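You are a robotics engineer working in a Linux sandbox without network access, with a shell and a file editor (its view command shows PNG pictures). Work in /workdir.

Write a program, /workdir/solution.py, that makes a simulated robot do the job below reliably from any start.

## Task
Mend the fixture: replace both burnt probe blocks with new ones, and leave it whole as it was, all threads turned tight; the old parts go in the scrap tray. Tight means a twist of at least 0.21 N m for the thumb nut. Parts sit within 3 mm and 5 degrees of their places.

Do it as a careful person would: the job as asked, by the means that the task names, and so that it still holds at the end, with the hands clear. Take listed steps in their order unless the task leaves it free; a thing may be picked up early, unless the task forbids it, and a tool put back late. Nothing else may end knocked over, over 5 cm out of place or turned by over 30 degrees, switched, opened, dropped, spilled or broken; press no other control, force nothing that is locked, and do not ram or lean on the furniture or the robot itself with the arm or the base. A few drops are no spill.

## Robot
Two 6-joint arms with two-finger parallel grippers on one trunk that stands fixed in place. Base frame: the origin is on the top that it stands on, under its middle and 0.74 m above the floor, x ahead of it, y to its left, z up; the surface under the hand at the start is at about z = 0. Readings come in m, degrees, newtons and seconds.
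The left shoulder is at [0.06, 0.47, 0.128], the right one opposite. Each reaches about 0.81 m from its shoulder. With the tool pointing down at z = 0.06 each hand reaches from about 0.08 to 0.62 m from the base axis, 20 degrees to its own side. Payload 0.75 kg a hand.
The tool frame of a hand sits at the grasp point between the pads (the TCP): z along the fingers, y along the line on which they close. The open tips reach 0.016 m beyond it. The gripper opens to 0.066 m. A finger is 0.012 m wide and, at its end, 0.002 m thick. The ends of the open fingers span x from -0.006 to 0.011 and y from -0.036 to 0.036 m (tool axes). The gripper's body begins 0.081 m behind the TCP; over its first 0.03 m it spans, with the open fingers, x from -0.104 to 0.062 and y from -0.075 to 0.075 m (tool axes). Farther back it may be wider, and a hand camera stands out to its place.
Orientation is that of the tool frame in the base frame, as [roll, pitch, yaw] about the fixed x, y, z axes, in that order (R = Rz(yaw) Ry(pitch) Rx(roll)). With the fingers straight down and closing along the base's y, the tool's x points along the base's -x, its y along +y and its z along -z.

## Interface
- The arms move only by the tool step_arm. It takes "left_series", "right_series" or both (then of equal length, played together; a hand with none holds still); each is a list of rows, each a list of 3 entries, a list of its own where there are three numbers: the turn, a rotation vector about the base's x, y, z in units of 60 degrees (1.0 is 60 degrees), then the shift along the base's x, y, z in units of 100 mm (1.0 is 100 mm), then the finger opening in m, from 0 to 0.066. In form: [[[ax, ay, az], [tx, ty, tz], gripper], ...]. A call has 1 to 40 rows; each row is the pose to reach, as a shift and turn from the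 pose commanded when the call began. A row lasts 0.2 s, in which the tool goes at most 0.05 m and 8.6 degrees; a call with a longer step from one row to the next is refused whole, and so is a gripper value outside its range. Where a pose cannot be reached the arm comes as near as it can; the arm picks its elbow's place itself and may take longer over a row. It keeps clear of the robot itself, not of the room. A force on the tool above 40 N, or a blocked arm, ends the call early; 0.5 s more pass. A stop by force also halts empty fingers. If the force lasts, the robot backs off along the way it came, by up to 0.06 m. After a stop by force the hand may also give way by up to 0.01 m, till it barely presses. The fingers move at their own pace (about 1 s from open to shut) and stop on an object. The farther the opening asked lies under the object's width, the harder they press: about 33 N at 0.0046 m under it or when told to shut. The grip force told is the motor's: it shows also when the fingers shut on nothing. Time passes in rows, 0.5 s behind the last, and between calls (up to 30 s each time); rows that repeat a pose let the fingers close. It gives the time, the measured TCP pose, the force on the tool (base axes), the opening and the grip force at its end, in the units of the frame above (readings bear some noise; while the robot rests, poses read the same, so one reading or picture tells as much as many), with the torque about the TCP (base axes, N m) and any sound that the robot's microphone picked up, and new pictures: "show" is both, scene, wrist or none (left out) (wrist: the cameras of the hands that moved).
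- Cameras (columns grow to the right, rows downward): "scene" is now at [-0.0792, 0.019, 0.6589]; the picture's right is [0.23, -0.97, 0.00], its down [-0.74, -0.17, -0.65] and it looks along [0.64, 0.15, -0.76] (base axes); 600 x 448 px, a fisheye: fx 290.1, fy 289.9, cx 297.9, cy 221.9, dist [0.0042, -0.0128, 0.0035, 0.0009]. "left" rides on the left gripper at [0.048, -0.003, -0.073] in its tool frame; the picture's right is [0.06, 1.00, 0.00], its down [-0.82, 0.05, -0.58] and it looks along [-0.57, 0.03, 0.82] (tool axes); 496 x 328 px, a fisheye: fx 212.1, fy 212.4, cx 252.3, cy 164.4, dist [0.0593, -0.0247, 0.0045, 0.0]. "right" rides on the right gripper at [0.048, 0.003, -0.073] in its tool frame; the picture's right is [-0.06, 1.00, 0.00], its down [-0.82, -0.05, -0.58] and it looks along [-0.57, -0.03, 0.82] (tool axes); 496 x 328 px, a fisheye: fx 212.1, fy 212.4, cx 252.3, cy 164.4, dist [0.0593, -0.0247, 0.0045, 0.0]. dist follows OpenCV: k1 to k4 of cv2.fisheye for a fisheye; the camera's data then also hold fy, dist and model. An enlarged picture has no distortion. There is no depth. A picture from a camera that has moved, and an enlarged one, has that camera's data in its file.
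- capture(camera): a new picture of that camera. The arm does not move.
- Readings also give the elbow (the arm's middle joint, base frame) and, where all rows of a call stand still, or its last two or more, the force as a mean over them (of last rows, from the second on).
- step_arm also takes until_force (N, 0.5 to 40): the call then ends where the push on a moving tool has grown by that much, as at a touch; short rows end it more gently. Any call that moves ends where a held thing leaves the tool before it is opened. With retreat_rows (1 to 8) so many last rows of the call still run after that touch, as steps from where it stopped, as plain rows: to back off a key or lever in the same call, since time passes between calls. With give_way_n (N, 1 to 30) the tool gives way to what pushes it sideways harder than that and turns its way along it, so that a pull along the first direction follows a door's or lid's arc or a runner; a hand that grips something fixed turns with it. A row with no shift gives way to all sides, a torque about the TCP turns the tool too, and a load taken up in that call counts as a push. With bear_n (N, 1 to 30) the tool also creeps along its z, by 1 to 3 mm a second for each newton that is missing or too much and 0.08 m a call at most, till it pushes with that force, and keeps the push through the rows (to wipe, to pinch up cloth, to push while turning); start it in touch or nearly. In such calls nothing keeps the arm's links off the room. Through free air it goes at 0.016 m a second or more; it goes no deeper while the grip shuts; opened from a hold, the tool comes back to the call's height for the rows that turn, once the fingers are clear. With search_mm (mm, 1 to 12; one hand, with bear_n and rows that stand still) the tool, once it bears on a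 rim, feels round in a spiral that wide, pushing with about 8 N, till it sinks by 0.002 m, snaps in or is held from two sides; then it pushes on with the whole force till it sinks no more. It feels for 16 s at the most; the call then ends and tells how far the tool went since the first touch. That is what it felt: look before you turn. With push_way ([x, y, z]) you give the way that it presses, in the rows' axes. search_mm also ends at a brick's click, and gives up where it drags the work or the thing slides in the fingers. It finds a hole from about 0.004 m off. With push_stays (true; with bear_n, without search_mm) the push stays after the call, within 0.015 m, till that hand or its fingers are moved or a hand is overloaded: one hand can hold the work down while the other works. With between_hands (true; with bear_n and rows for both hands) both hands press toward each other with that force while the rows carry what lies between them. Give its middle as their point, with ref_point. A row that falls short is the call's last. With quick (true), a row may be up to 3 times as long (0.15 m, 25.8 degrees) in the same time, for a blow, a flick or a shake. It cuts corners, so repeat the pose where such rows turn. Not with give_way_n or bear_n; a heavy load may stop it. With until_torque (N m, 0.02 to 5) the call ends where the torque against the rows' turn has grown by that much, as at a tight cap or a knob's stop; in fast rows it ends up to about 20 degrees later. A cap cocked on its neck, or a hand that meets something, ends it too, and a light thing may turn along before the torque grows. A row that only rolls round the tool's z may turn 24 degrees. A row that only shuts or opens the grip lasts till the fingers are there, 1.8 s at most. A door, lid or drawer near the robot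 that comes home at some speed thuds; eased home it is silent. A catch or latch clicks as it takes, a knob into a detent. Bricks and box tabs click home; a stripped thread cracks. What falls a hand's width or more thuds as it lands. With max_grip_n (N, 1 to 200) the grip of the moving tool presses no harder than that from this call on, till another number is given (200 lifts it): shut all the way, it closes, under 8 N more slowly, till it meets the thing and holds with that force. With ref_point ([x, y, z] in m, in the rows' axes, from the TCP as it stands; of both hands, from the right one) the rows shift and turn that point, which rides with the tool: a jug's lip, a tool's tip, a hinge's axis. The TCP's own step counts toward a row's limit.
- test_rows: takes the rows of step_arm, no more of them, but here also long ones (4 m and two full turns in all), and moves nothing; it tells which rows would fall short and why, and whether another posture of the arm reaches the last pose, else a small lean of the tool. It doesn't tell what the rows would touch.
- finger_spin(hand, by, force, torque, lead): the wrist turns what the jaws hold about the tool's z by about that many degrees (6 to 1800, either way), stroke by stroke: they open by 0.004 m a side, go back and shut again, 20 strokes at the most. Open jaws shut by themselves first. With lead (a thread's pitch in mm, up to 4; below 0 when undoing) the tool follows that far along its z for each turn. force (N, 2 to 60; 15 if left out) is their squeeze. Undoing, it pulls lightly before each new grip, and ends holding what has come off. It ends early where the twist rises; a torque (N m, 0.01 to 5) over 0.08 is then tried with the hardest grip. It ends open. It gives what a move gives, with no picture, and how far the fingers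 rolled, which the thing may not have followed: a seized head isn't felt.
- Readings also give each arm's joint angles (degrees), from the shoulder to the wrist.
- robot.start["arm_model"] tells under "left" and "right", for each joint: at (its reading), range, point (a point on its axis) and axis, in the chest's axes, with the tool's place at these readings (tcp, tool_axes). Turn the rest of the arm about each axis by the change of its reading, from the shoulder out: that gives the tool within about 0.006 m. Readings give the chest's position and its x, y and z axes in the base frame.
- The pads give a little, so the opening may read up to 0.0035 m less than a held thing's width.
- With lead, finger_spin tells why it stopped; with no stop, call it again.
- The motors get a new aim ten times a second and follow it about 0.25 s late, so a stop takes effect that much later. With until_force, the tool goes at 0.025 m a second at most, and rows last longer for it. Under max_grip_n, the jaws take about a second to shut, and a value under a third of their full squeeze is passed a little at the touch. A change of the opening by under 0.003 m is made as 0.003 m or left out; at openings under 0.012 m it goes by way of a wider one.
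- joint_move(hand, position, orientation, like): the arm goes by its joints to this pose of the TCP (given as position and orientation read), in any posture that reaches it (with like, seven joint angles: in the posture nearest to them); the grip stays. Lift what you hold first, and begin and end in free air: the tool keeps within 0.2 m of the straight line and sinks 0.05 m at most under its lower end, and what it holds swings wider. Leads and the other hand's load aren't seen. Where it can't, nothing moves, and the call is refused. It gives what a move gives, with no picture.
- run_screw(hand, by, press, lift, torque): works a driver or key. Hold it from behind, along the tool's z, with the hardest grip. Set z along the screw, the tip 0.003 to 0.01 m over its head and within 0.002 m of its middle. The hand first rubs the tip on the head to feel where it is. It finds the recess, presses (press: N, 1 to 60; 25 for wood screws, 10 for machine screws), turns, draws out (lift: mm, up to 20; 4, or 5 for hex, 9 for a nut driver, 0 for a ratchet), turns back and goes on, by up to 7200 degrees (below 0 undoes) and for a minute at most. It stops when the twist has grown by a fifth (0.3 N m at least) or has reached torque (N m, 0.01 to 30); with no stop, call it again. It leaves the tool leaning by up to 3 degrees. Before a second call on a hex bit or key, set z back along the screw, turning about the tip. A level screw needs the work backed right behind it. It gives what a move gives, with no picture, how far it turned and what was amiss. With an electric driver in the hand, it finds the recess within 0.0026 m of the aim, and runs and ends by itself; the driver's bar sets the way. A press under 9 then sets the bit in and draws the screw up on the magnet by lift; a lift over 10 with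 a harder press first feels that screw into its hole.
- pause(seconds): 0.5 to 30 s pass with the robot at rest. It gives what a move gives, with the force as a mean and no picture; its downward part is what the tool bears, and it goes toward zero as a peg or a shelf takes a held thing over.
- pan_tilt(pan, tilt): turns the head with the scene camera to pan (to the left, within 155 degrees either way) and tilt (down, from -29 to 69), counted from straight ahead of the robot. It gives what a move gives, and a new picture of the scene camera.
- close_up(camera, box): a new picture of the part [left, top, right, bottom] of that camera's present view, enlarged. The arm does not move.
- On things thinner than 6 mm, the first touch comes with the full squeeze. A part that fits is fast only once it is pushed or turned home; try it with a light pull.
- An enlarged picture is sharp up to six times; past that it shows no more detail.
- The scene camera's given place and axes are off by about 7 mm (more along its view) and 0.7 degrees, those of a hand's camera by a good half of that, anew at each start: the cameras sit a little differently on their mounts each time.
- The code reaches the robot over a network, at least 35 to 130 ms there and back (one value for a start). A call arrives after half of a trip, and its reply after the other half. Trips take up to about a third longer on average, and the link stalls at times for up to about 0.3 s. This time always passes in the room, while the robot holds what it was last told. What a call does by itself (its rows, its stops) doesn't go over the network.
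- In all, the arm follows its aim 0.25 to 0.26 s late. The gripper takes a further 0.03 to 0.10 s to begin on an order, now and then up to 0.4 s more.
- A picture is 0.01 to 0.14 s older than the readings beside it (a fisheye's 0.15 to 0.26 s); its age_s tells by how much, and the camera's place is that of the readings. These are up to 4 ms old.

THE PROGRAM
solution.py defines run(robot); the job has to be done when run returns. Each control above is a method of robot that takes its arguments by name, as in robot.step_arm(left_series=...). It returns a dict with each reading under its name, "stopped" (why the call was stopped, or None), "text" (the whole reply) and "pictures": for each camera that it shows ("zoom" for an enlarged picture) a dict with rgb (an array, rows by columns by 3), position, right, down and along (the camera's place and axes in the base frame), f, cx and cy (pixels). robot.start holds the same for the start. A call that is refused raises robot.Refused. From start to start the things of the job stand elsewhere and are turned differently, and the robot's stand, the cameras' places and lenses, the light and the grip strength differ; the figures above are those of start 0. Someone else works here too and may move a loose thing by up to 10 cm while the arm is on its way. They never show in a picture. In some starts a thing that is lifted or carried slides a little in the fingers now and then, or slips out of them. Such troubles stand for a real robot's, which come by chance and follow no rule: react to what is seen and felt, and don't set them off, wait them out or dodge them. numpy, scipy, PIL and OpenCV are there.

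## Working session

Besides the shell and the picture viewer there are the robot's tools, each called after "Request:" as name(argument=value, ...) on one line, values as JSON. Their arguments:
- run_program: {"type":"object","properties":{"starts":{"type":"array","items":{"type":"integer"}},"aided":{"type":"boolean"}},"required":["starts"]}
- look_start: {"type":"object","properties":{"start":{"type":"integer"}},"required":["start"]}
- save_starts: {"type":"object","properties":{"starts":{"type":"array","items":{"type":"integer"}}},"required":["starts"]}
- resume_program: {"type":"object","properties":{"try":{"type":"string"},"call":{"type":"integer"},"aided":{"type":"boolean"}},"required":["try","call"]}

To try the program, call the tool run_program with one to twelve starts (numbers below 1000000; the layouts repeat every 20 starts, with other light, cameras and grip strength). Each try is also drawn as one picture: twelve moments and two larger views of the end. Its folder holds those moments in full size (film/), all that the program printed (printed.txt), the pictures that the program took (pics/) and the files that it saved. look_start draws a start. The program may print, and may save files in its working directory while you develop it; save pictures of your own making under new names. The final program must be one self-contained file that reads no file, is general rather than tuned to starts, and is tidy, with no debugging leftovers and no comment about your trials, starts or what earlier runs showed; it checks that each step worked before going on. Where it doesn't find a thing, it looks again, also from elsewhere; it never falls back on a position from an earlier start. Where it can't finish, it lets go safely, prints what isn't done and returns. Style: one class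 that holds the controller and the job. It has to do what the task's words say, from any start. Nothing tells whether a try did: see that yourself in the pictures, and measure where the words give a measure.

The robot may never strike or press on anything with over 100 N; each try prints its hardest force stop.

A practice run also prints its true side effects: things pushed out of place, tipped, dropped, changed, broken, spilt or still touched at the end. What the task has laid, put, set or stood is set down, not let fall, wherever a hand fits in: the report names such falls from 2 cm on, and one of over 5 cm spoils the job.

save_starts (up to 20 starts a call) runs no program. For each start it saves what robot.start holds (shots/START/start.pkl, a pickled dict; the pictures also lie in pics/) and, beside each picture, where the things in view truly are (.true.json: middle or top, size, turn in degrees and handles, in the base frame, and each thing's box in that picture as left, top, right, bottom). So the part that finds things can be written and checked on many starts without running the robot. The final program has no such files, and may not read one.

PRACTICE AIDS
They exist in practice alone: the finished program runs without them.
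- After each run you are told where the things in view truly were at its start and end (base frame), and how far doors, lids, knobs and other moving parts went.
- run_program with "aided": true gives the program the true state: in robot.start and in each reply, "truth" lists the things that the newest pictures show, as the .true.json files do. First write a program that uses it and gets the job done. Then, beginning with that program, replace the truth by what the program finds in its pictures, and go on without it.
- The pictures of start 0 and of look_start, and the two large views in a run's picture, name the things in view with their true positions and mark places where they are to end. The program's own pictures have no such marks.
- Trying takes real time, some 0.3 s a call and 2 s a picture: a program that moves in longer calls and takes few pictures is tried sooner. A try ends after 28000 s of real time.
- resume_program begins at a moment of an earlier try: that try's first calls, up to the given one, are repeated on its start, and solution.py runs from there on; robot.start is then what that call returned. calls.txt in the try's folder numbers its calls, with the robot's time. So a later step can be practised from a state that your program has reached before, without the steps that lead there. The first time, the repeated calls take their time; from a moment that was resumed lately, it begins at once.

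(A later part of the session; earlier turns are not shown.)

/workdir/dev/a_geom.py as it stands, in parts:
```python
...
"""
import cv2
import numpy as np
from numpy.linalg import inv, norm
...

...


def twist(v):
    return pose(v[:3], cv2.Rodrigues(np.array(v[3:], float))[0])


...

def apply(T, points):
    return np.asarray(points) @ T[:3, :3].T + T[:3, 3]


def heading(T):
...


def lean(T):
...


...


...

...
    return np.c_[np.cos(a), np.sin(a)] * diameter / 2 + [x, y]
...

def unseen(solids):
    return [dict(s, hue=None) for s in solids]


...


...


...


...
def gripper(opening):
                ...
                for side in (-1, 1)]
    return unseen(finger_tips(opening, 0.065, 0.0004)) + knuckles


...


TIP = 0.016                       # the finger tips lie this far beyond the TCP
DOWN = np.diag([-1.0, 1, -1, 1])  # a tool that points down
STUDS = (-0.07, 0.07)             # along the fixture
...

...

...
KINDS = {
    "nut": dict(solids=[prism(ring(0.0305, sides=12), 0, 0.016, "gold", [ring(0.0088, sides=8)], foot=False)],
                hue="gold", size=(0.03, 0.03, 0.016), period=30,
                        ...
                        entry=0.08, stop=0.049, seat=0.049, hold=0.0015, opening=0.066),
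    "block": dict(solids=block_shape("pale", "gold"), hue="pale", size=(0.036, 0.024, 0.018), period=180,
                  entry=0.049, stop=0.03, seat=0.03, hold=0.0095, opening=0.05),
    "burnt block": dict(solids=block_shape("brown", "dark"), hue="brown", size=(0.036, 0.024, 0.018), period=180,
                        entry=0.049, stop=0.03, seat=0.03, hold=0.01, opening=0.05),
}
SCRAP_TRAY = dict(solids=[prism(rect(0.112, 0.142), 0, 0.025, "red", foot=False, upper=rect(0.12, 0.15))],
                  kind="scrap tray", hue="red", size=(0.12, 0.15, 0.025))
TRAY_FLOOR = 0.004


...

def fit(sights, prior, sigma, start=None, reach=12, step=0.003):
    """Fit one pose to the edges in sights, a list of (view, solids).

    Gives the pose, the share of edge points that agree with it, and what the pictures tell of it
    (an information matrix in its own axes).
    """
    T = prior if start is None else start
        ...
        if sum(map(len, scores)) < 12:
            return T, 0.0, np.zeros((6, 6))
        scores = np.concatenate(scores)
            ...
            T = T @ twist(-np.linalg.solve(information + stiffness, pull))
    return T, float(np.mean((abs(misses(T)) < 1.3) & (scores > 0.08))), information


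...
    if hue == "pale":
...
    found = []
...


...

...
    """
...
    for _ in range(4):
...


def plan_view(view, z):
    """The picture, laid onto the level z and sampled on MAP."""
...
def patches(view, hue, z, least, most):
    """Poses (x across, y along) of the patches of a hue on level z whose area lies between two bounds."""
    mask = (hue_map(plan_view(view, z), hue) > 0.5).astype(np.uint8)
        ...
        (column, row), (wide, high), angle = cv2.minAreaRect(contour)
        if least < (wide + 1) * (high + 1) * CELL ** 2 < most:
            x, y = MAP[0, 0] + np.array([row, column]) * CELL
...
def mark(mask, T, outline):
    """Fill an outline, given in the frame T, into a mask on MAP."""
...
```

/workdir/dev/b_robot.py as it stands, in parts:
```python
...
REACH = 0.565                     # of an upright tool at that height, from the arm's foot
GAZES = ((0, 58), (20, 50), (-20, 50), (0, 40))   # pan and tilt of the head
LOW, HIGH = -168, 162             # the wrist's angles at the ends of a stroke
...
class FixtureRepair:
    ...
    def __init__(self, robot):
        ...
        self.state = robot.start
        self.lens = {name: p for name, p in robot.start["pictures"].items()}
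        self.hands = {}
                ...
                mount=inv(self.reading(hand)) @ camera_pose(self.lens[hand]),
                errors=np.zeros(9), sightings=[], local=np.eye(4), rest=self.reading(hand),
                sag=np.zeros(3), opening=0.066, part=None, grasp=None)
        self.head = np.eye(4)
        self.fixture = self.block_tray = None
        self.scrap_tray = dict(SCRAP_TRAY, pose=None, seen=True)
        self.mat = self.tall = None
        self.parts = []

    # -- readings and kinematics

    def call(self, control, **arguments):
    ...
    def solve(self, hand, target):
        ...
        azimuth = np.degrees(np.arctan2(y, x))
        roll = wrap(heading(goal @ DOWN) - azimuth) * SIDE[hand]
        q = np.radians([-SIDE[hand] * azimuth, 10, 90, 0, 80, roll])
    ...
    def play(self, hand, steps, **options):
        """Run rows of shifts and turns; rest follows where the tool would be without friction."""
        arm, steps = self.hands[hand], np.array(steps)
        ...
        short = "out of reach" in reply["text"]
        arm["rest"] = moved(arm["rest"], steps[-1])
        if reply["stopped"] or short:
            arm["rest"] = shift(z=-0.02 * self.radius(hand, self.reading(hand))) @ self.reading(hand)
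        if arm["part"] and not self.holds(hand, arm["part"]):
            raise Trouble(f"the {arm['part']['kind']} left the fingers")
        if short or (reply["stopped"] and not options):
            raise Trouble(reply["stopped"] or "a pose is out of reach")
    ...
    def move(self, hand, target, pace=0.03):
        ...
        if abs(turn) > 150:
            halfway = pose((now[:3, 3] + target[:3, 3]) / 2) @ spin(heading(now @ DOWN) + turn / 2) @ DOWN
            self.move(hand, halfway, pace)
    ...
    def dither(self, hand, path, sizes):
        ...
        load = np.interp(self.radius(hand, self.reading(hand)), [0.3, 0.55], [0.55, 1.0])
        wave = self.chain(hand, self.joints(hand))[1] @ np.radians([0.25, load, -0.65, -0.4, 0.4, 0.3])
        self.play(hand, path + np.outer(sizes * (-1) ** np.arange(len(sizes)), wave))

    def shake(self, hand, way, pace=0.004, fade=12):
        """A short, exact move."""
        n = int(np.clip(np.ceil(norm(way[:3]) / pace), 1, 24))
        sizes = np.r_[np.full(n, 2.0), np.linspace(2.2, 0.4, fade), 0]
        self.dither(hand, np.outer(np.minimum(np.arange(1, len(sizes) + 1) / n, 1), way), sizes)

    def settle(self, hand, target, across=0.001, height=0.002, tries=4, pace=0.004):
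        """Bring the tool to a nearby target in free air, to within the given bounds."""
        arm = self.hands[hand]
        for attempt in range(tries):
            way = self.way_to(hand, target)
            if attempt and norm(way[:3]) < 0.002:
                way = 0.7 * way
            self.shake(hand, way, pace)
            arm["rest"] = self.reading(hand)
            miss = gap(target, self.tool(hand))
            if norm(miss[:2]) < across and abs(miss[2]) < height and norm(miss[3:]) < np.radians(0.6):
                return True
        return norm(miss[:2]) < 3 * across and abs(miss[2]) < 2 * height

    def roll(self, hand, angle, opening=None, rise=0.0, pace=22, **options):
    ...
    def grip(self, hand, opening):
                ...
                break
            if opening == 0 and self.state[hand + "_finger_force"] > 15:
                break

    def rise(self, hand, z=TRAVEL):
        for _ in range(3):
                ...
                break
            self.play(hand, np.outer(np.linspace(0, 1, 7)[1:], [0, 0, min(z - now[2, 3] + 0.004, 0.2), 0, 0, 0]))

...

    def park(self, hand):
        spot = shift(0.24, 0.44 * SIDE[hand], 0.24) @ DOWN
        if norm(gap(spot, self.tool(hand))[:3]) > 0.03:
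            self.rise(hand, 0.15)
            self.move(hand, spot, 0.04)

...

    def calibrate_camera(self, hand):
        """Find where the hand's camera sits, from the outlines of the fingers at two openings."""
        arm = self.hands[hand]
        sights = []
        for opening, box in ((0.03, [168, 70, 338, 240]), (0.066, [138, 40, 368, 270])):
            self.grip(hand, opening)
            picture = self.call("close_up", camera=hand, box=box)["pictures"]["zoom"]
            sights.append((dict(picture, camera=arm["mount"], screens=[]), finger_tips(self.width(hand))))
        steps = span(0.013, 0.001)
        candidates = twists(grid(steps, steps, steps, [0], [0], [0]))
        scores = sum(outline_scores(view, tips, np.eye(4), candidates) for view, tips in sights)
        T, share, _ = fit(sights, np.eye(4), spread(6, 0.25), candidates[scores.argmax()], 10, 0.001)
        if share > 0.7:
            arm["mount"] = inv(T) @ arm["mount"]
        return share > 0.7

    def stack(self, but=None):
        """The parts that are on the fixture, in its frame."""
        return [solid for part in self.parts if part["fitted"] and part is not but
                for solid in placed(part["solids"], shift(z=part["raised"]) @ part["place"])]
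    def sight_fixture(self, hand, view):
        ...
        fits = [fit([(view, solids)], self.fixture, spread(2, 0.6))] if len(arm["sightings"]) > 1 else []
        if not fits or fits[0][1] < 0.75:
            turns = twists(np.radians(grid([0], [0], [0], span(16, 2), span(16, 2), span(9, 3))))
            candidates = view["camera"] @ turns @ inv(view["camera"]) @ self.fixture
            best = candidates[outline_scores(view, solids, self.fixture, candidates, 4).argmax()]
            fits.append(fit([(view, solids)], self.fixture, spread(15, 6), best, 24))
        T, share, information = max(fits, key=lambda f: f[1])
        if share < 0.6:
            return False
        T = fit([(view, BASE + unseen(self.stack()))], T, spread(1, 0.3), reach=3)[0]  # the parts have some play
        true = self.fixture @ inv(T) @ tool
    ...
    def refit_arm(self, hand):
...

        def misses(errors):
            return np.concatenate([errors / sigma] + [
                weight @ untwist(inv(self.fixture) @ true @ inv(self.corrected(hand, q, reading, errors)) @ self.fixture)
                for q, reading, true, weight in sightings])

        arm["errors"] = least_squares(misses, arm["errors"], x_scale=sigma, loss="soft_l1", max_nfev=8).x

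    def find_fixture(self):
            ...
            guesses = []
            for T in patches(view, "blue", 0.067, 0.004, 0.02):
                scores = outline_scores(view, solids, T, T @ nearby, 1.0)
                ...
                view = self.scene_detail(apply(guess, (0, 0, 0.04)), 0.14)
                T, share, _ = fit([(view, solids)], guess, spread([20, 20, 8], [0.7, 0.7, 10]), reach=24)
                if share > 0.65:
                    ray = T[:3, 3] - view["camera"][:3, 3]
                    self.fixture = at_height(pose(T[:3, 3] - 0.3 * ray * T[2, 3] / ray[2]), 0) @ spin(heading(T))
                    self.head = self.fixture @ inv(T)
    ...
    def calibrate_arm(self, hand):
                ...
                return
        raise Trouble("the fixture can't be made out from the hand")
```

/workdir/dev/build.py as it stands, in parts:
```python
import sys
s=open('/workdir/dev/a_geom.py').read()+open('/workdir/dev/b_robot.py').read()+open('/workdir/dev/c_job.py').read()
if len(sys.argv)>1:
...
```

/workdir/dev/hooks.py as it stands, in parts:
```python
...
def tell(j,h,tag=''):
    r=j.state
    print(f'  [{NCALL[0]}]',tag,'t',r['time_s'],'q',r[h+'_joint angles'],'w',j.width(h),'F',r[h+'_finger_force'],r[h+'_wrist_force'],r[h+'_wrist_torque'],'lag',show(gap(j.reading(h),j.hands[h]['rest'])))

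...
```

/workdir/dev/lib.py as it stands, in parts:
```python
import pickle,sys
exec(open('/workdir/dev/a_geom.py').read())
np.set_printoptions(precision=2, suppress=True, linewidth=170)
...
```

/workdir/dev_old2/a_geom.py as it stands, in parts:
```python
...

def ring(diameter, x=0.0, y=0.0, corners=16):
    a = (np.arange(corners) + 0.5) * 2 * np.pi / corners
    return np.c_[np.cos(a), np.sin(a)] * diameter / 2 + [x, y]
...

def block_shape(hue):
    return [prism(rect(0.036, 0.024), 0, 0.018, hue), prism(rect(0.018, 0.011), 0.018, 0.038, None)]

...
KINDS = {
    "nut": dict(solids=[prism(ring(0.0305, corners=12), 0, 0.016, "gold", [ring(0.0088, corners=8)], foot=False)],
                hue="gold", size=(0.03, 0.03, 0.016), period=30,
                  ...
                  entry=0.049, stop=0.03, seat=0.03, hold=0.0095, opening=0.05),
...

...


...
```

```bash
cd /workdir && cp -r dev dev_old2
python3 - <<'E'
import re
p='/workdir/dev/a_geom.py'; s=open(p).read()
def rep(a,b,cnt=1):
    global s
    assert s.count(a)>=1,a
    s=s.replace(a,b) if cnt==0 else s.replace(a,b,cnt)
rep('''def heading(T):
    return np.degrees(np.arctan2(T[1, 0], T[0, 0]))


def lean(T):
    """Degrees between the z axis and the vertical."""
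    return np.degrees(np.arccos(min(1.0, abs(T[2, 2]))))
''','''def heading(T):
    """The turn about the vertical, of a part that stands or a tool that points down."""
    return np.degrees(np.arctan2(-T[0, 1], T[1, 1]))


def lean(T):
    """Degrees by which a part is off upright."""
    return np.degrees(np.arccos(np.clip(T[2, 2], -1, 1)))


def pitch(T):
    """Degrees by which a tool is swung about its closing line, from pointing down."""
    return np.degrees(np.arctan2(T[2, 0], -T[2, 2]))
''')
rep('''def twist(v):''','''def swing(degrees):
    """A turn about y."""
    return twist([0, 0, 0, 0, np.radians(degrees), 0])


def twist(v):''')
rep('''def unseen(solids):
    return [dict(s, hue=None) for s in solids]
''','''def unseen(solids):
    return [dict(s, hue=None) for s in solids]


def corners(solids):
    return np.unique(np.concatenate([s["edges"][:, :6].reshape(-1, 3) for s in solids]), axis=0)


def clearance(points, solids):
    """The least gap between some points and some solids; below zero where they cut."""
    return min((points @ s["planes"][:, :3].T + s["planes"][:, 3]).max(1).min() for s in solids)


def walls(size_x, size_y, height):
    """The rim of a tray."""
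    return [prism(outline, 0, height, None) for side in (-1, 1) for outline in (
        rect(0.006, size_y, x=side * (size_x / 2 - 0.003)), rect(size_x, 0.006, y=side * (size_y / 2 - 0.003)))]
''')
rep("def ring(diameter, x=0.0, y=0.0, corners=16):\n    a = (np.arange(corners) + 0.5) * 2 * np.pi / corners","def ring(diameter, x=0.0, y=0.0, sides=16):\n    a = (np.arange(sides) + 0.5) * 2 * np.pi / sides")
rep("corners=12","sides=12"); rep("corners=8","sides=8")
rep('''    corners = (apply(T, np.c_[outline, np.zeros(len(outline))])[:, :2] - MAP[0, 0]) / CELL
    return cv2.fillPoly(mask, [np.round(corners[:, ::-1]).astype(np.int32)], 1)''','''    cells = (apply(T, np.c_[outline, np.zeros(len(outline))])[:, :2] - MAP[0, 0]) / CELL
    return cv2.fillPoly(mask, [np.round(cells[:, ::-1]).astype(np.int32)], 1)''')
rep('''    return unseen(finger_tips(opening, 0.065, 0.0004)) + knuckles
''','''    return unseen(finger_tips(opening, 0.065, 0.0004)) + knuckles


def hull_points(opening):
    """Points all over the fingers and the near face of the gripper's body, in the tool frame."""
    cuts = [corners(finger_tips(opening, length)) for length in np.arange(0.003, 0.075, 0.004)]
    body = grid(np.linspace(-0.104, 0.062, 12), np.linspace(-0.075, 0.075, 11), [-0.081])
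    return np.unique(np.concatenate(cuts + [body]), axis=0)
''')
rep('''def block_shape(hue):
    return [prism(rect(0.036, 0.024), 0, 0.018, hue), prism(rect(0.018, 0.011), 0.018, 0.038, None)]''',
'''def block_shape(body_hue, pin_hue):
    return [prism(rect(0.036, 0.024), 0, 0.018, body_hue)] + [
        prism(ring(0.0026, x, y, 6), 0.018, 0.038, pin_hue, foot=False, upper=ring(0.0018, x, y, 6))
        for x in (-0.008, 0, 0.008) for y in (-0.004, 0.004)]''')
rep('block_shape("pale")','block_shape("pale", "gold")'); rep('block_shape("brown")','block_shape("brown", "dark")')
rep('''def plan_view(view, z):''','''def silhouettes(view, hue):
    """Outlines of the patches of a hue in a picture. Pale ones are also split into warm and cold."""
    masks = [hue_map(view["rgb"], hue) > 0.5]
    if hue == "pale":
        red, _, blue = np.moveaxis(np.log(cv2.GaussianBlur(view["rgb"], (0, 0), 1) + 8.0), -1, 0)
        masks += [masks[0] & (red - blue + 0.2 * (red - 5) > level) for level in (-0.06, 0.0, 0.06, 0.12, 0.18)]
    found = []
    for mask in masks:
        mask = cv2.morphologyEx(mask.astype(np.uint8), cv2.MORPH_OPEN, np.ones((5, 5), np.uint8))
        for contour in cv2.findContours(mask, cv2.RETR_LIST, cv2.CHAIN_APPROX_SIMPLE)[0]:
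            reach = (contour[:, 0] @ ring(2).T).max(0)
            if cv2.contourArea(contour, True) < -150 and all(abs(reach - other).max() > 3 for other in found):
                found.append(reach)
    return found


def fill_silhouette(view, solid, reach, turns):
    """Place a solid, turned in given ways, so that it fills an outline; gives the poses and their misfits.

    The outline is given by how far it reaches in sixteen directions of an undistorted picture.
    """
    ways = ring(2)
    axes = view["camera"][:3, :3].T @ turns
    points = (corners([solid]) - solid["middle"]) @ axes.transpose(0, 2, 1)
    uv, depth = np.tile(reach @ ways / 8, (len(turns), 1)), np.full(len(turns), 0.2)
    for _ in range(4):
        middle = np.c_[(uv - [view["cx"], view["cy"]]) / view["f"], np.ones(len(uv))] * depth[:, None]
        own = (project(view, points + middle[:, None]) @ ways.T).max(1)
        uv, depth = uv + (reach - own) @ ways / 8, np.clip(depth * own.mean(1) / reach.mean(), 0.1, 1)
    poses = np.tile(np.eye(4), (len(turns), 1, 1))
    poses[:, :3, :3], poses[:, :3, 3] = turns, apply(view["camera"], middle) - turns @ solid["middle"]
    return poses, np.sqrt(abs(reach - own) + 0.5).mean(1)


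def plan_view(view, z):''')
rep('''def disc(radius):
    return cv2.getStructuringElement(cv2.MORPH_ELLIPSE, (2 * int(radius / CELL) + 1,) * 2)


''','')
open(p,'w').write(s)
E
grep -n "disc(" dev/*.py; python3 -c "import scipy,cv2;print(scipy.__version__,cv2.__version__)"
cat > /tmp/t4.py <<'E'
exec(open('/workdir/dev/lib.py').read())
import time
def L(run,k): return pickle.load(open(f'/workdir/runs/{run}/fits/{k:03d}.pkl','rb'))
def fallen(view,part,near):
    rng=np.random.default_rng(0)
    turns=Rotation.random(4000,rng).as_matrix()
    if 'block' not in part['hue_kind']: turns=turns[turns[:,2,2]>-.2]
    body=part['solids'][0]; out=[]
    for reach in silhouettes(view,part['hue']):
        poses,misfit=fill_silhouette(view,body,reach,turns)
        z=poses[:,2,:3]@body['middle']+poses[:,2,3]
        misfit=misfit+9*((z<-.015)|(z>.11))
        best=np.argsort(misfit)[:24]
        if misfit[best[0]]>4: continue
        G=[]
        for k in best:
            p,m=fill_silhouette(view,body,reach,Rotation.from_rotvec(rng.normal(size=(80,3))*.07).as_matrix()@turns[k])
            G.append((m.min(),p[m.argmin()]))
        F=[fit([(view,part['solids'])],T,spread(10,10),reach=10,step=.002)[:2] for m,T in G]
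        T,sh=max(F,key=lambda f:f[1])
        out.append((sh,T,min(g[0] for g in G),sum(f[1]>sh-.05 for f in F)))
    return out
ims=[]
for run,k,kind in (('024_start15',88,'guide plate'),('024_start15',97,'guide plate'),('024_start15',88,'nest plate'),('024_start15',88,'nut'),('024_start15',88,'burnt block'),('024_start15',88,'block'),('024_start15',55,'block'),('024_start15',72,'block'),('024_start15',54,'burnt block')):
    v=L(run,k)[0][0][0]; part=dict(KINDS[kind],hue_kind=kind)
    t=time.time(); R=fallen(v,part,None)
    print(k,kind,f'{time.time()-t:.1f}s')
    for sh,T,m,n in sorted(R,key=lambda r:-r[0])[:4]: print(f'   {sh:.2f} misfit {m:.2f} n {n}',show(T)[:3],f'lean {lean(T):.0f} head {heading(T):.0f}')
E
python3 /tmp/t4.py
```

```text
1.16.1 4.12.0
88 guide plate 0.6s
   1.00 misfit 1.71 n 5 [152.73 -92.    13.67] lean 8 head -171
97 guide plate 0.6s
   0.99 misfit 1.27 n 15 [151.77 -92.68  14.79] lean 8 head -171
88 nest plate 0.5s
   0.74 misfit 1.85 n 3 [ 391.18 -236.25   -4.13] lean 76 head 41
88 nut 0.6s
   1.00 misfit 0.96 n 4 [245.94 174.76 -21.66] lean 47 head -149
   0.90 misfit 0.80 n 1 [790.18 343.38  17.65] lean 28 head 58
88 burnt block 1.9s
   0.80 misfit 0.87 n 2 [340.55 229.05  15.76] lean 21 head -100
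   0.69 misfit 0.89 n 2 [369.36 221.59 -13.89] lean 18 head -34
88 block 6.0s
   0.73 misfit 2.05 n 1 [ 87.43 -44.67  69.13] lean 46 head 85
   0.70 misfit 1.15 n 1 [281.52 -80.27  44.98] lean 154 head -177
   0.49 misfit 1.15 n 2 [285.83 -28.59  -3.16] lean 42 head 127
   0.44 misfit 1.17 n 4 [288.98 -65.62  18.3 ] lean 161 head 6
55 block 12.1s
   1.00 misfit 0.85 n 3 [ 226.75 -393.07   21.06] lean 177 head 5
   1.00 misfit 0.87 n 3 [ 226.13 -393.06   19.35] lean 170 head 5
   0.97 misfit 0.86 n 3 [ 221.61 -333.65   20.88] lean 176 head 5
   0.96 misfit 0.83 n 3 [ 223.84 -328.06    8.35] lean 152 head 6
72 block 7.4s
   1.00 misfit 0.89 n 8 [276.38 -46.21  46.23] lean 170 head 1
   0.97 misfit 0.88 n 3 [275.56 -12.2   29.88] lean 0 head 180
   0.94 misfit 1.04 n 2 [271.92 -75.17  17.1 ] lean 78 head 89
   0.90 misfit 0.87 n 1 [275.5  -14.84  46.53] lean 151 head 180
54 burnt block 1.7s
   0.89 misfit 0.95 n 2 [361.85 250.88  -3.7 ] lean 168 head -0
   0.66 misfit 0.98 n 3 [358.75 187.77 -20.78] lean 19 head 2
```

```bash
cd /workdir && python3 - <<'E'
p='/workdir/dev/a_geom.py'; s=open(p).read()
def rep(a,b):
    global s
    assert s.count(a)==1,(s.count(a),a)
    s=s.replace(a,b)
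rep('import cv2\n','from collections import namedtuple\n\nimport cv2\n')
rep('''def apply(T, points):''','''def level(T):
    """The upright pose with the same place and heading."""
    return pose(T[:3, 3]) @ spin(heading(T))


def apply(T, points):''')
rep('''def walls(size_x, size_y, height):
    """The rim of a tray."""
    return [prism(outline, 0, height, None) for side in (-1, 1) for outline in (
''','''def walls(size_x, size_y, height):
    """The rim of a tray."""
    return [prism(outline, 0, height, None) for side in (-1, 1) for outline in (
''')
rep('''def fit(sights, prior, sigma, start=None, reach=12, step=0.003):
    """Fit one pose to the edges in sights, a list of (view, solids).

    Gives the pose, the share of edge points that agree with it, and what the pictures tell of it
    (an information matrix in its own axes).
    """''','''# share: of the edge points, those that agree; merit: the same, but lower where few of them show;
# information: what the pictures tell of the pose, as a matrix in its own axes.
Fit = namedtuple("Fit", "pose share merit information")


def best(fits):
    return max(fits, key=lambda f: f.merit)


def fit(sights, prior, sigma, start=None, reach=12, step=0.003):
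    """Fit one pose to the edges in sights, a list of (view, solids)."""''')
rep("return T, 0.0, np.zeros((6, 6))","return Fit(T, 0.0, 0.0, np.zeros((6, 6)))")
rep("    return T, float(np.mean((abs(misses(T)) < 1.3) & (scores > 0.08))), information",
"    agree = (abs(misses(T)) < 1.3) & (scores > 0.08)\n    return Fit(T, agree.mean(), agree.sum() / (len(agree) + 40), information)")
rep("for level in (-0.06, 0.0, 0.06, 0.12, 0.18)]","for cut in (-0.06, 0.0, 0.06, 0.12, 0.18)]")
rep("0.2 * (red - 5) > level)","0.2 * (red - 5) > cut)")
rep('''def plan_view(view, z):''','''def match_silhouettes(view, part, near):
    """Poses of a part, any way up, that fit the patches of its colour round a place."""
    body, random = part["solids"][0], np.random.default_rng(0)
    turns = Rotation.from_quat(random.normal(size=(4000, 4))).as_matrix()
    turns = turns if "block" in part["kind"] else turns[turns[:, 2, 2] > -0.1]

    def fill(reach, some):
        poses, misfit = fill_silhouette(view, body, reach, some)
        middles = poses[:, :3, :3] @ body["middle"] + poses[:, :3, 3]
        misfit += 10 * ((abs(middles[:, 2] - 0.045) > 0.065) | (norm(middles[:, :2] - near[:2, 3], axis=1) > 0.17))
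        return poses[misfit.argsort()], misfit.min()

    rough = sorted(((fill(reach, turns[:400])[1], reach) for reach in silhouettes(view, part["hue"])),
                   key=lambda entry: entry[0])
    for reach in [reach for misfit, reach in rough[:8] if misfit < 10]:
        guesses = [fill(reach, Rotation.from_rotvec(random.normal(0, 0.07, (80, 3))).as_matrix() @ T[:3, :3])[0][0]
                   for T in fill(reach, turns)[0][:24]]
        yield best(fit([(view, part["solids"])], T, spread(10, 10), reach=10, step=0.002) for T in guesses).pose


def plan_view(view, z):''')
rep('''    """Poses (x across, y along) of the patches of a hue on level z whose area lies between two bounds."""''',
    '''    """Poses (x across, y along) of the patches of a hue on level z whose two sides lie between bounds."""''')
rep('''        if least < (wide + 1) * (high + 1) * CELL ** 2 < most:''','''        sides = (np.sort([wide, high]) + 1) * CELL
        if all(sides > least) and all(sides < most):''')
rep('''SCRAP_TRAY = dict(solids=[prism(rect(0.112, 0.142), 0, 0.025, "red", foot=False, upper=rect(0.12, 0.15))],
                  kind="scrap tray", hue="red", size=(0.12, 0.15, 0.025))
''','''SCRAP_TRAY = dict(solids=[prism(rect(0.112, 0.142), 0, 0.025, "red", foot=False, upper=rect(0.12, 0.15))],
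                  kind="scrap tray", hue="red", size=(0.12, 0.15, 0.025))
BLOCK_TRAY = dict(hue="blue", size=(0.1, 0.15, 0.016))
''')
open(p,'w').write(s)

p='/workdir/dev/b_robot.py'; s=open(p).read()
rep('''        self.lens = {name: p for name, p in robot.start["pictures"].items()}''','''        self.lens = dict(robot.start["pictures"])
        self.random = np.random.default_rng(0)''')
rep('''                errors=np.zeros(9), sightings=[], local=np.eye(4), rest=self.reading(hand),
''','''                errors=np.zeros(9), sightings=[], local=np.eye(4), rest=self.reading(hand), doubt=np.inf,
''')
rep('''        self.fixture = self.block_tray = None
        self.scrap_tray = dict(SCRAP_TRAY, pose=None, seen=True)
        self.mat = self.tall = None
''','''        self.fixture = self.mat = self.tall = None
        self.scrap_tray, self.block_tray = (dict(tray, pose=None, seen=True) for tray in (SCRAP_TRAY, BLOCK_TRAY))
''')
rep("heading(goal @ DOWN)","heading(goal)")
rep("heading(now @ DOWN)","heading(now)")
rep('''        """Run rows of shifts and turns; rest follows where the tool would be without friction."""''',
'''        """Run rows of shifts and turns.

        rest follows where the tool would be without friction; doubt tells how unsure that has become.
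        """''')
rep('''        arm["rest"] = moved(arm["rest"], steps[-1])
        if reply["stopped"] or short:
            arm["rest"] = shift(z=-0.02 * self.radius(hand, self.reading(hand))) @ self.reading(hand)
''','''        arm["rest"] = moved(arm["rest"], steps[-1])
        arm["doubt"] += (norm(steps[-1, :3]) / 0.04) ** 2 + (norm(steps[-1, 3:]) / 0.2) ** 2
        if reply["stopped"] or short:
            arm["rest"] = shift(z=-0.02 * self.radius(hand, self.reading(hand))) @ self.reading(hand)
            arm["doubt"] = np.inf
''')
rep("np.radians([0.25, load, -0.65, -0.4, 0.4, 0.3])","np.radians([0.25, load, -0.9, -0.4, 0.52, 0.3])")
rep("def shake(self, hand, way, pace=0.004, fade=12):","def shake(self, hand, way, pace=0.004, fade=15):")
rep("np.linspace(2.2, 0.4, fade)","np.linspace(2.2, 0.3, fade)")
rep('''    def settle(self, hand, target, across=0.001, height=0.002, tries=4, pace=0.004):''','''    def settle(self, hand, target, across=0.001, height=0.002, pace=0.004):''')
rep('''        for attempt in range(tries):
            way = self.way_to(hand, target)
            if attempt and norm(way[:3]) < 0.002:
                way = 0.7 * way
            self.shake(hand, way, pace)
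            arm["rest"] = self.reading(hand)
            miss = gap(target, self.tool(hand))
            if norm(miss[:2]) < across and abs(miss[2]) < height and norm(miss[3:]) < np.radians(0.6):
                return True
        return norm(miss[:2]) < 3 * across and abs(miss[2]) < 2 * height
''','''        for slack in (1, 1, 1.2, 1.5, 2, 3):
            self.shake(hand, self.way_to(hand, target), pace)
            arm["doubt"] = max(1 / (1 + 1 / arm["doubt"]), 0.4)
            arm["rest"] = moved(arm["rest"], arm["doubt"] * gap(self.reading(hand), arm["rest"]))
            miss = gap(target, self.tool(hand)) / slack
            if norm(miss[:2]) < across and abs(miss[2]) < height and norm(miss[3:]) < np.radians(0.6):
                return
        if norm(miss[:3]) > 0.002:
            raise Trouble("the hand doesn't get to its aim")
''')
rep('''    def rise(self, hand, z=TRAVEL):''','''    def lift(self, hand, height, rows):
        self.play(hand, np.outer(np.arange(1, rows + 1) / rows, [0, 0, height, 0, 0, 0]))

    def rise(self, hand, z=TRAVEL):''')
rep('''            self.play(hand, np.outer(np.linspace(0, 1, 7)[1:], [0, 0, min(z - now[2, 3] + 0.004, 0.2), 0, 0, 0]))''','''            self.lift(hand, min(z - now[2, 3] + 0.004, 0.2), 6)''')
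rep('''    def park(self, hand):
        spot = shift(0.24, 0.44 * SIDE[hand], 0.24) @ DOWN
        if norm(gap(spot, self.tool(hand))[:3]) > 0.03:
            self.rise(hand, 0.15)
''','''    def park(self, hand, turn=0):
        spot = shift(0.32, 0.46 * SIDE[hand], 0.29) @ spin(turn) @ DOWN
        if turn or norm(gap(spot, self.tool(hand))[:3]) > 0.03:
            self.rise(hand, 0.17)
''')
i=s.index("    def calibrate_camera"); j=s.index("    def stack(")
s=s[:i]+'''    def calibrate_camera(self, hand):
        """Find where the hand's camera sits, from the outlines of the fingers at two openings."""
        arm, steps = self.hands[hand], span(0.013, 0.001)
        candidates = twists(grid(steps, steps, steps, [0], [0], [0]))
        for turn in (0, -60, -110, 40):  # each has another background
            self.park(hand, turn * SIDE[hand])
            sights = []
            for opening, box in ((0.03, [168, 70, 338, 240]), (0.066, [138, 40, 368, 270])):
                self.grip(hand, opening)
                picture = self.call("close_up", camera=hand, box=box)["pictures"]["zoom"]
                sights.append((dict(picture, camera=arm["mount"], screens=[]), finger_tips(self.width(hand))))
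            scores = sum(outline_scores(view, tips, np.eye(4), candidates) for view, tips in sights)
            found = fit(sights, np.eye(4), spread(6, 0.25), candidates[scores.argmax()], 10, 0.001)
            if found.share > 0.7:
                arm["mount"] = inv(found.pose) @ arm["mount"]
                return
        raise Trouble("the fingers can't be made out")

'''+s[j:]
rep('''        if not fits or fits[0][1] < 0.75:''','''        if not fits or fits[0].share < 0.75:''')
rep('''            best = candidates[outline_scores(view, solids, self.fixture, candidates, 4).argmax()]
            fits.append(fit([(view, solids)], self.fixture, spread(15, 6), best, 24))
        T, share, information = max(fits, key=lambda f: f[1])
''','''            guess = candidates[outline_scores(view, solids, self.fixture, candidates, 4).argmax()]
            fits.append(fit([(view, solids)], self.fixture, spread(15, 6), guess, 24))
        T, share, _, information = best(fits)
''')
rep("reach=3)[0]  # the parts","reach=3).pose  # the parts")
rep('''        def misses(errors):
            return np.concatenate([errors / sigma] + [
                weight @ untwist(inv(self.fixture) @ true @ inv(self.corrected(hand, q, reading, errors)) @ self.fixture)
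                for q, reading, true, weight in sightings])
''','''        def misses(errors):
            out = [errors / sigma]
            for q, reading, true, weight in sightings:
                miss = true @ inv(self.corrected(hand, q, reading, errors))
                out.append(weight @ untwist(inv(self.fixture) @ miss @ self.fixture))
            return np.concatenate(out)
''')
rep('patches(view, "blue", 0.067, 0.004, 0.02)','patches(view, "blue", 0.067, (0.035, 0.11), (0.1, 0.24))')
rep("T, share, _ = fit([(view, solids)], guess, spread([20, 20, 8], [0.7, 0.7, 10]), reach=24)","T, share = fit([(view, solids)], guess, spread([20, 20, 8], [0.7, 0.7, 10]), reach=24)[:2]")
rep("self.fixture = at_height(pose(T[:3, 3] - 0.3 * ray * T[2, 3] / ray[2]), 0) @ spin(heading(T))","self.fixture = at_height(pose(-0.3 * ray * T[2, 3] / ray[2]) @ level(T), 0)")
rep('''GAZES = (''','''SWING = 34                        # degrees by which the tool can be swung just over the mat
GAZES = (''')
open(p,'w').write(s)
E
cat > dev/c_job.py <<'E'

    def survey(self, gaze=GAZES[0]):
        """With both hands out of the way, map the bare mat, the trays, and what is too tall to pass over."""
        for hand in SIDE:
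            self.park(hand)
        view = self.scene_view(gaze)
        self.mat = cv2.medianBlur((hue_map(plan_view(view, 0), "green") > 0.4).astype(np.uint8), 5)
        if self.tall is None:
            labels = cv2.connectedComponents(1 - self.mat)[1]
            outer = np.r_[labels[0], labels[-1], labels[:, 0], labels[:, -1]]
            self.tall = np.isin(labels, outer[outer > 0]).astype(np.uint8)
        for tray in (self.scrap_tray, self.block_tray):
            sides = np.array(tray["size"][:2])
            for T in patches(view, tray["hue"], 0.8 * tray["size"][2], sides - 0.015, sides + 0.035):
                if distance(T, self.fixture) > 0.1:
                    tray["pose"] = T
        return view

    def find_trays(self):
        for gaze in GAZES:
            self.survey(gaze)
            if self.block_tray["pose"] is not None and self.scrap_tray["pose"] is not None:
                return
        raise Trouble("a tray isn't in sight")

    def loose_parts(self, but):
        return [part for part in self.parts if part["seen"] and part is not but]

    def free_spot(self, part, hands, near=None):
        """A pose on the bare mat, near a place or else the fixture, where these hands can handle the part."""
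        taken = 1 - self.mat
        mark(taken, self.fixture, rect(0.13, 0.25))
        for other in self.loose_parts(part):
            mark(taken, level(other["pose"]), rect(other["size"][0] + 0.01, other["size"][1] + 0.01))
        half = max(part["size"][1] / 2 - 0.023, 0)
        room = cv2.distanceTransform(1 - taken, cv2.DIST_L2, 5) * CELL
        room = cv2.erode(room, np.ones((1, 2 * int(half / CELL) + 1), np.uint8))
        headroom = cv2.distanceTransform(1 - self.tall, cv2.DIST_L2, 5) * CELL
        radii = [norm(MAP - self.hands[hand]["points"][0, :2], axis=2) for hand in hands]
        most, least = np.max(radii, 0), np.min(radii, 0)
        cost = norm(MAP - (self.fixture if near is None else near)[:2, 3], axis=2)
        if near is None:
            cost += (6 * np.maximum(0.06 - room, 0) + 4 * np.maximum(0.14 - headroom, 0)
                     + 3 * np.maximum(most - 0.5, 0) + 6 * np.maximum(0.29 - least, 0))
            if len(hands) == 1:  # the middle strip is kept for what goes from hand to hand
                cost += 0.15 * (abs(MAP[..., 1]) < 0.09 + half)
        cost[(room < 0.042) | (headroom < 0.1) | (most > REACH) | (least < 0.24)] = np.inf
        if np.isinf(cost.min()):
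            raise Trouble(f"there is no room for the {part['kind']}")
        return shift(*MAP[np.unravel_index(cost.argmin(), cost.shape)])

    def sight_held(self, hand, view):
        """Measure how the held part sits in the fingers: it may have slid or swung."""
        arm = self.hands[hand]
        tips = self.tool(hand) @ TIPS
        sights = [(dict(view, screens=view["fingers"]), placed(arm["part"]["solids"], inv(TIPS) @ arm["grasp"]))]
        sigma = spread([2, 0.6, 3], [0.7, 4, 8 if arm["part"]["kind"] == "nut" else 2])
        found = fit(sights, tips, sigma, reach=8, step=0.002)
        if found.share < 0.85:
            guesses = tips @ twists(grid(span(0.012, 0.002), [0], span(0.009, 0.0015), [0],
                                         np.radians(span(24, 4)), [0]))
            guesses = [*guesses[outline_scores(*sights[0], tips, guesses).argsort()[:-40:-5]],
                       tips @ shift(z=0.003), tips @ shift(z=0.006)]
            other = best(fit(sights, T, sigma, reach=8, step=0.002) for T in guesses)
            found = other if other.share > found.share + 0.03 else found
        if found.share >= 0.55:
            arm["grasp"] = TIPS @ inv(tips) @ found.pose @ inv(TIPS) @ arm["grasp"]
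            view.update(self.from_hand(hand, view))

    def sight_seated(self, view, part):
        """Whether a part is at its place on the fixture; notes how far it stands above its seat."""
        seat, solids = self.seat(part), part["solids"]
        view = dict(view, screens=view["screens"] + placed(BASE[1:2] + self.stack(part), self.fixture))
        turns = np.radians(span(12, 6)) if part["kind"] == "nut" else [0]
        guesses = seat @ twists(grid([0], [0], np.arange(0, part["entry"] - part["seat"], 0.001), [0], [0], turns))
        guess = guesses[outline_scores(view, solids, seat, guesses, 1.5).argmax()]
        T, share = fit([(view, solids)], guess, spread([0.7, 0.7, 3], [2, 0.7, 3]), reach=8, step=0.002)[:2]
        if share < 0.55 or distance(T, seat) > 0.003:
            return False
        part.update(fitted=True, raised=max(T[2, 3] - seat[2, 3], 0), seen=False)
        return True

    def sight_loose(self, view, part, guess, wide=False):
        """Fit a thing that lies much as guessed."""
        view = dict(view, screens=view["screens"] + placed(BASE[:1], self.fixture))
        for reach, step, turn, blur in ((0.018, 0.003, 8, 4.0), (0.003, 0.001, 3, 1.5))[not wide:]:
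            steps = twists(grid(span(reach, step), span(reach, step), [0], [0], [0], np.radians(span(3 * turn, turn))))
            guesses = pose(guess[:3, 3]) @ steps @ pose(axes=guess[:3, :3])
            guess = guesses[outline_scores(view, part["solids"], guess, guesses, blur).argmax()]
        slack = 1.2 if lean(guess) < ASKEW else 5
        found = fit([(view, part["solids"])], guess, spread(4, [slack, slack, 8]), reach=8, step=0.002)
        return found._replace(pose=level(found.pose)) if lean(found.pose) < ASKEW else found

    def search_view(self, view, part, near):
        """Look for a loose thing as it last lay, then wherever its colour shows; notes its pose."""
        fits = [self.sight_loose(view, part, part["pose"], True)] if part["seen"] else []
        if not fits or fits[0].share < 0.8:
            for T in match_silhouettes(view, part, near):
                fits += [self.sight_loose(view, part, P) for P in [T] + [level(T)] * int(ASKEW < lean(T) < 30)]
        others = [self.where(p) for p in self.parts
                  if p is not part and p["kind"] == part["kind"] and (p["seen"] or p["fitted"])]
        fits = [f for f in fits if f.share > 0.68 and f.merit > 0.4 and self.rests(part, f.pose)
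                and all(distance(f.pose, other) > 0.018 for other in others)]
        if fits:
            found = max(fits, key=lambda f: f.merit + 0.04 * (lean(f.pose) < ASKEW) - distance(f.pose, near))
            part.update(pose=found.pose, seen=True, fitted=False)
        return bool(fits)

    def rests(self, part, T):
        """Whether a thing at this pose would lie on something."""
        lowest = apply(T, corners(part["solids"]))[:, 2].min()
        return -0.008 < lowest < (0.09 if distance(T, self.fixture) < 0.13 else 0.032)

    def look_at(self, hand, T, z=0.15):
        """A view from the hand of the surroundings of a place."""
        radius = self.radius(hand, T)
        outward = pose((*self.hands[hand]["points"][0, :2], z)) @ spin(self.bearing(hand, T))
        self.use(hand)
        self.go(hand, outward @ shift(np.clip(radius - 0.06, np.clip(radius, 0.22, 0.27), 0.52)) @ DOWN)
        return self.hand_view(hand)

    def likely_spots(self, part):
        """Where to look for a part: where it was, then wherever the scene camera shows its colour."""
        last, size = self.where(part), np.sort(part["size"])
        if part["fitted"] or part["seen"]:
            yield last
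        for gaze in GAZES[:3]:
            found = patches(self.survey(gaze), part["hue"], 0.01, size[[0, 2]] / 2, 1.4 * size[1:] + 0.03)
            found = [T for T in found if all(distance(T, p["pose"]) > 0.015 for p in self.loose_parts(part))]
            yield from sorted(found, key=lambda T: distance(T, last))[:3] + [last, self.fixture]

    def look_for(self, part):
        """Find a part anew; no two looks are from quite the same place."""
        for spot in self.likely_spots(part):
            hand = self.nearer(spot)
            if self.radius(hand, spot) < REACH + 0.08:
                self.hands[hand]["opening"] = 0.066
                view = self.look_at(hand, shift(*self.random.normal(0, 0.01, 2)) @ spot,
                                    max(spot[2, 3] + 0.06, self.random.uniform(0.14, 0.18)))
                if distance(spot, self.fixture) < 0.15 and self.sight_fixture(hand, view):
                    if self.sight_seated(view, part):
                        return
                if self.search_view(view, part, spot):
                    return
        raise Trouble(f"the {part['kind']} isn't in sight")

    def find_burnt(self, blocks):
        """Tell the two burnt blocks from the good one by their dark tops."""
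        tops = grid([-0.0155, -0.0135, 0.0135, 0.0155], span(0.008, 0.004), [0.018])
        for hand, z in ((self.nearer(self.fixture), 0.15), ("left", 0.17), ("right", 0.17)):
            view = self.look_at(hand, self.fixture, z)
            if self.sight_fixture(hand, view):
                spots = [project(view, apply(inv(view["camera"]) @ self.seat(block), tops)) for block in blocks]
                light = np.median(pixels(view["rgb"], np.array(spots)), axis=(1, 2))
                kinds = ["burnt block" if own < 0.65 * max(light) else "block" for own in light]
                if kinds.count("burnt block") == 2:
                    for block, kind in zip(blocks, kinds):
                        block.update(KINDS[kind], kind=kind)
                    return [block for block in blocks if block["kind"] == "burnt block"]
        raise Trouble("two burnt blocks can't be made out")

    # -- choosing grasps

    def add_part(self, kind, y, T=None):
        """Note a part that belongs at y on the fixture: one that is there, or a loose one near T."""
        self.parts.append(dict(KINDS[kind], kind=kind, place=shift(0, y, KINDS[kind]["seat"]),
                               fitted=T is None, raised=0.0, pose=T, seen=False))
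        return self.parts[-1]

    def seat(self, part):
        return self.fixture @ part["place"]

    def where(self, part):
        return shift(z=part["raised"]) @ self.seat(part) if part["fitted"] else part["pose"]

    def bearing(self, hand, T):
        return np.degrees(np.arctan2(*(T[:2, 3] - self.hands[hand]["points"][0, :2])[::-1]))

    def easy_heading(self, hand, part, T):
        return self.bearing(hand, T) if part["kind"] == "nut" else -90 * SIDE[hand]

    def grasp_pose(self, hand, part, T, goal=None):
        """The tool's pose for the plain grip on a part that stands at T; for far blocks it is swung outward."""
        far = max(self.radius(hand, T), self.radius(hand, T if goal is None else goal))
        angle = np.interp(far, [0.53, 0.61], [0, 17]) if "block" in part["kind"] else 0.0
        easy = self.easy_heading(hand, part, T)
        turn = easy + wrap(heading(T) + 90 - easy, part["period"])
        tips = pose(T[:3, 3] + [0, 0, part["hold"]]) @ spin(turn) @ DOWN @ swing(-angle)
        return tips @ (shift(z=-TIP) if part["kind"] == "nut" else inv(TIPS))

    def carry_pose(self, hand, T):
        """The tool's pose that brings the held part to T, or to T turned in a way that makes no odds."""
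        part, back = self.hands[hand]["part"], inv(self.hands[hand]["grasp"])
        turn = wrap(self.easy_heading(hand, part, T) - heading(T @ back))
        return T @ spin(turn - wrap(turn, part["period"])) @ back

    def landing_pose(self, hand, T):
        """The tool's pose that lands the held part at T, as nearly upright as the tool can be swung."""
        arm, G = self.hands[hand], self.carry_pose(hand, T)
        G = G @ swing(np.clip(pitch(G), -SWING, SWING) - pitch(G))
        middle = apply(G @ arm["grasp"], arm["part"]["solids"][0]["middle"])
        lowest = apply(G @ arm["grasp"], corners(arm["part"]["solids"]))[:, 2].min()
        return pose(T[:3, 3] - [middle[0], middle[1], lowest]) @ G

    def obstacles(self, part):
        solids = placed(BASE + self.stack(part), self.fixture)
        for tray in (self.scrap_tray, self.block_tray):
            solids += placed(walls(*tray["size"]), tray["pose"])
        return solids + [solid for other in self.loose_parts(part) for solid in placed(other["solids"], other["pose"])]

    def odd_grasps(self, hand, part):
        """Grips on a part however it lies, as (cost, tool pose, opening); those that can right it cost least."""
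        T = part["pose"]
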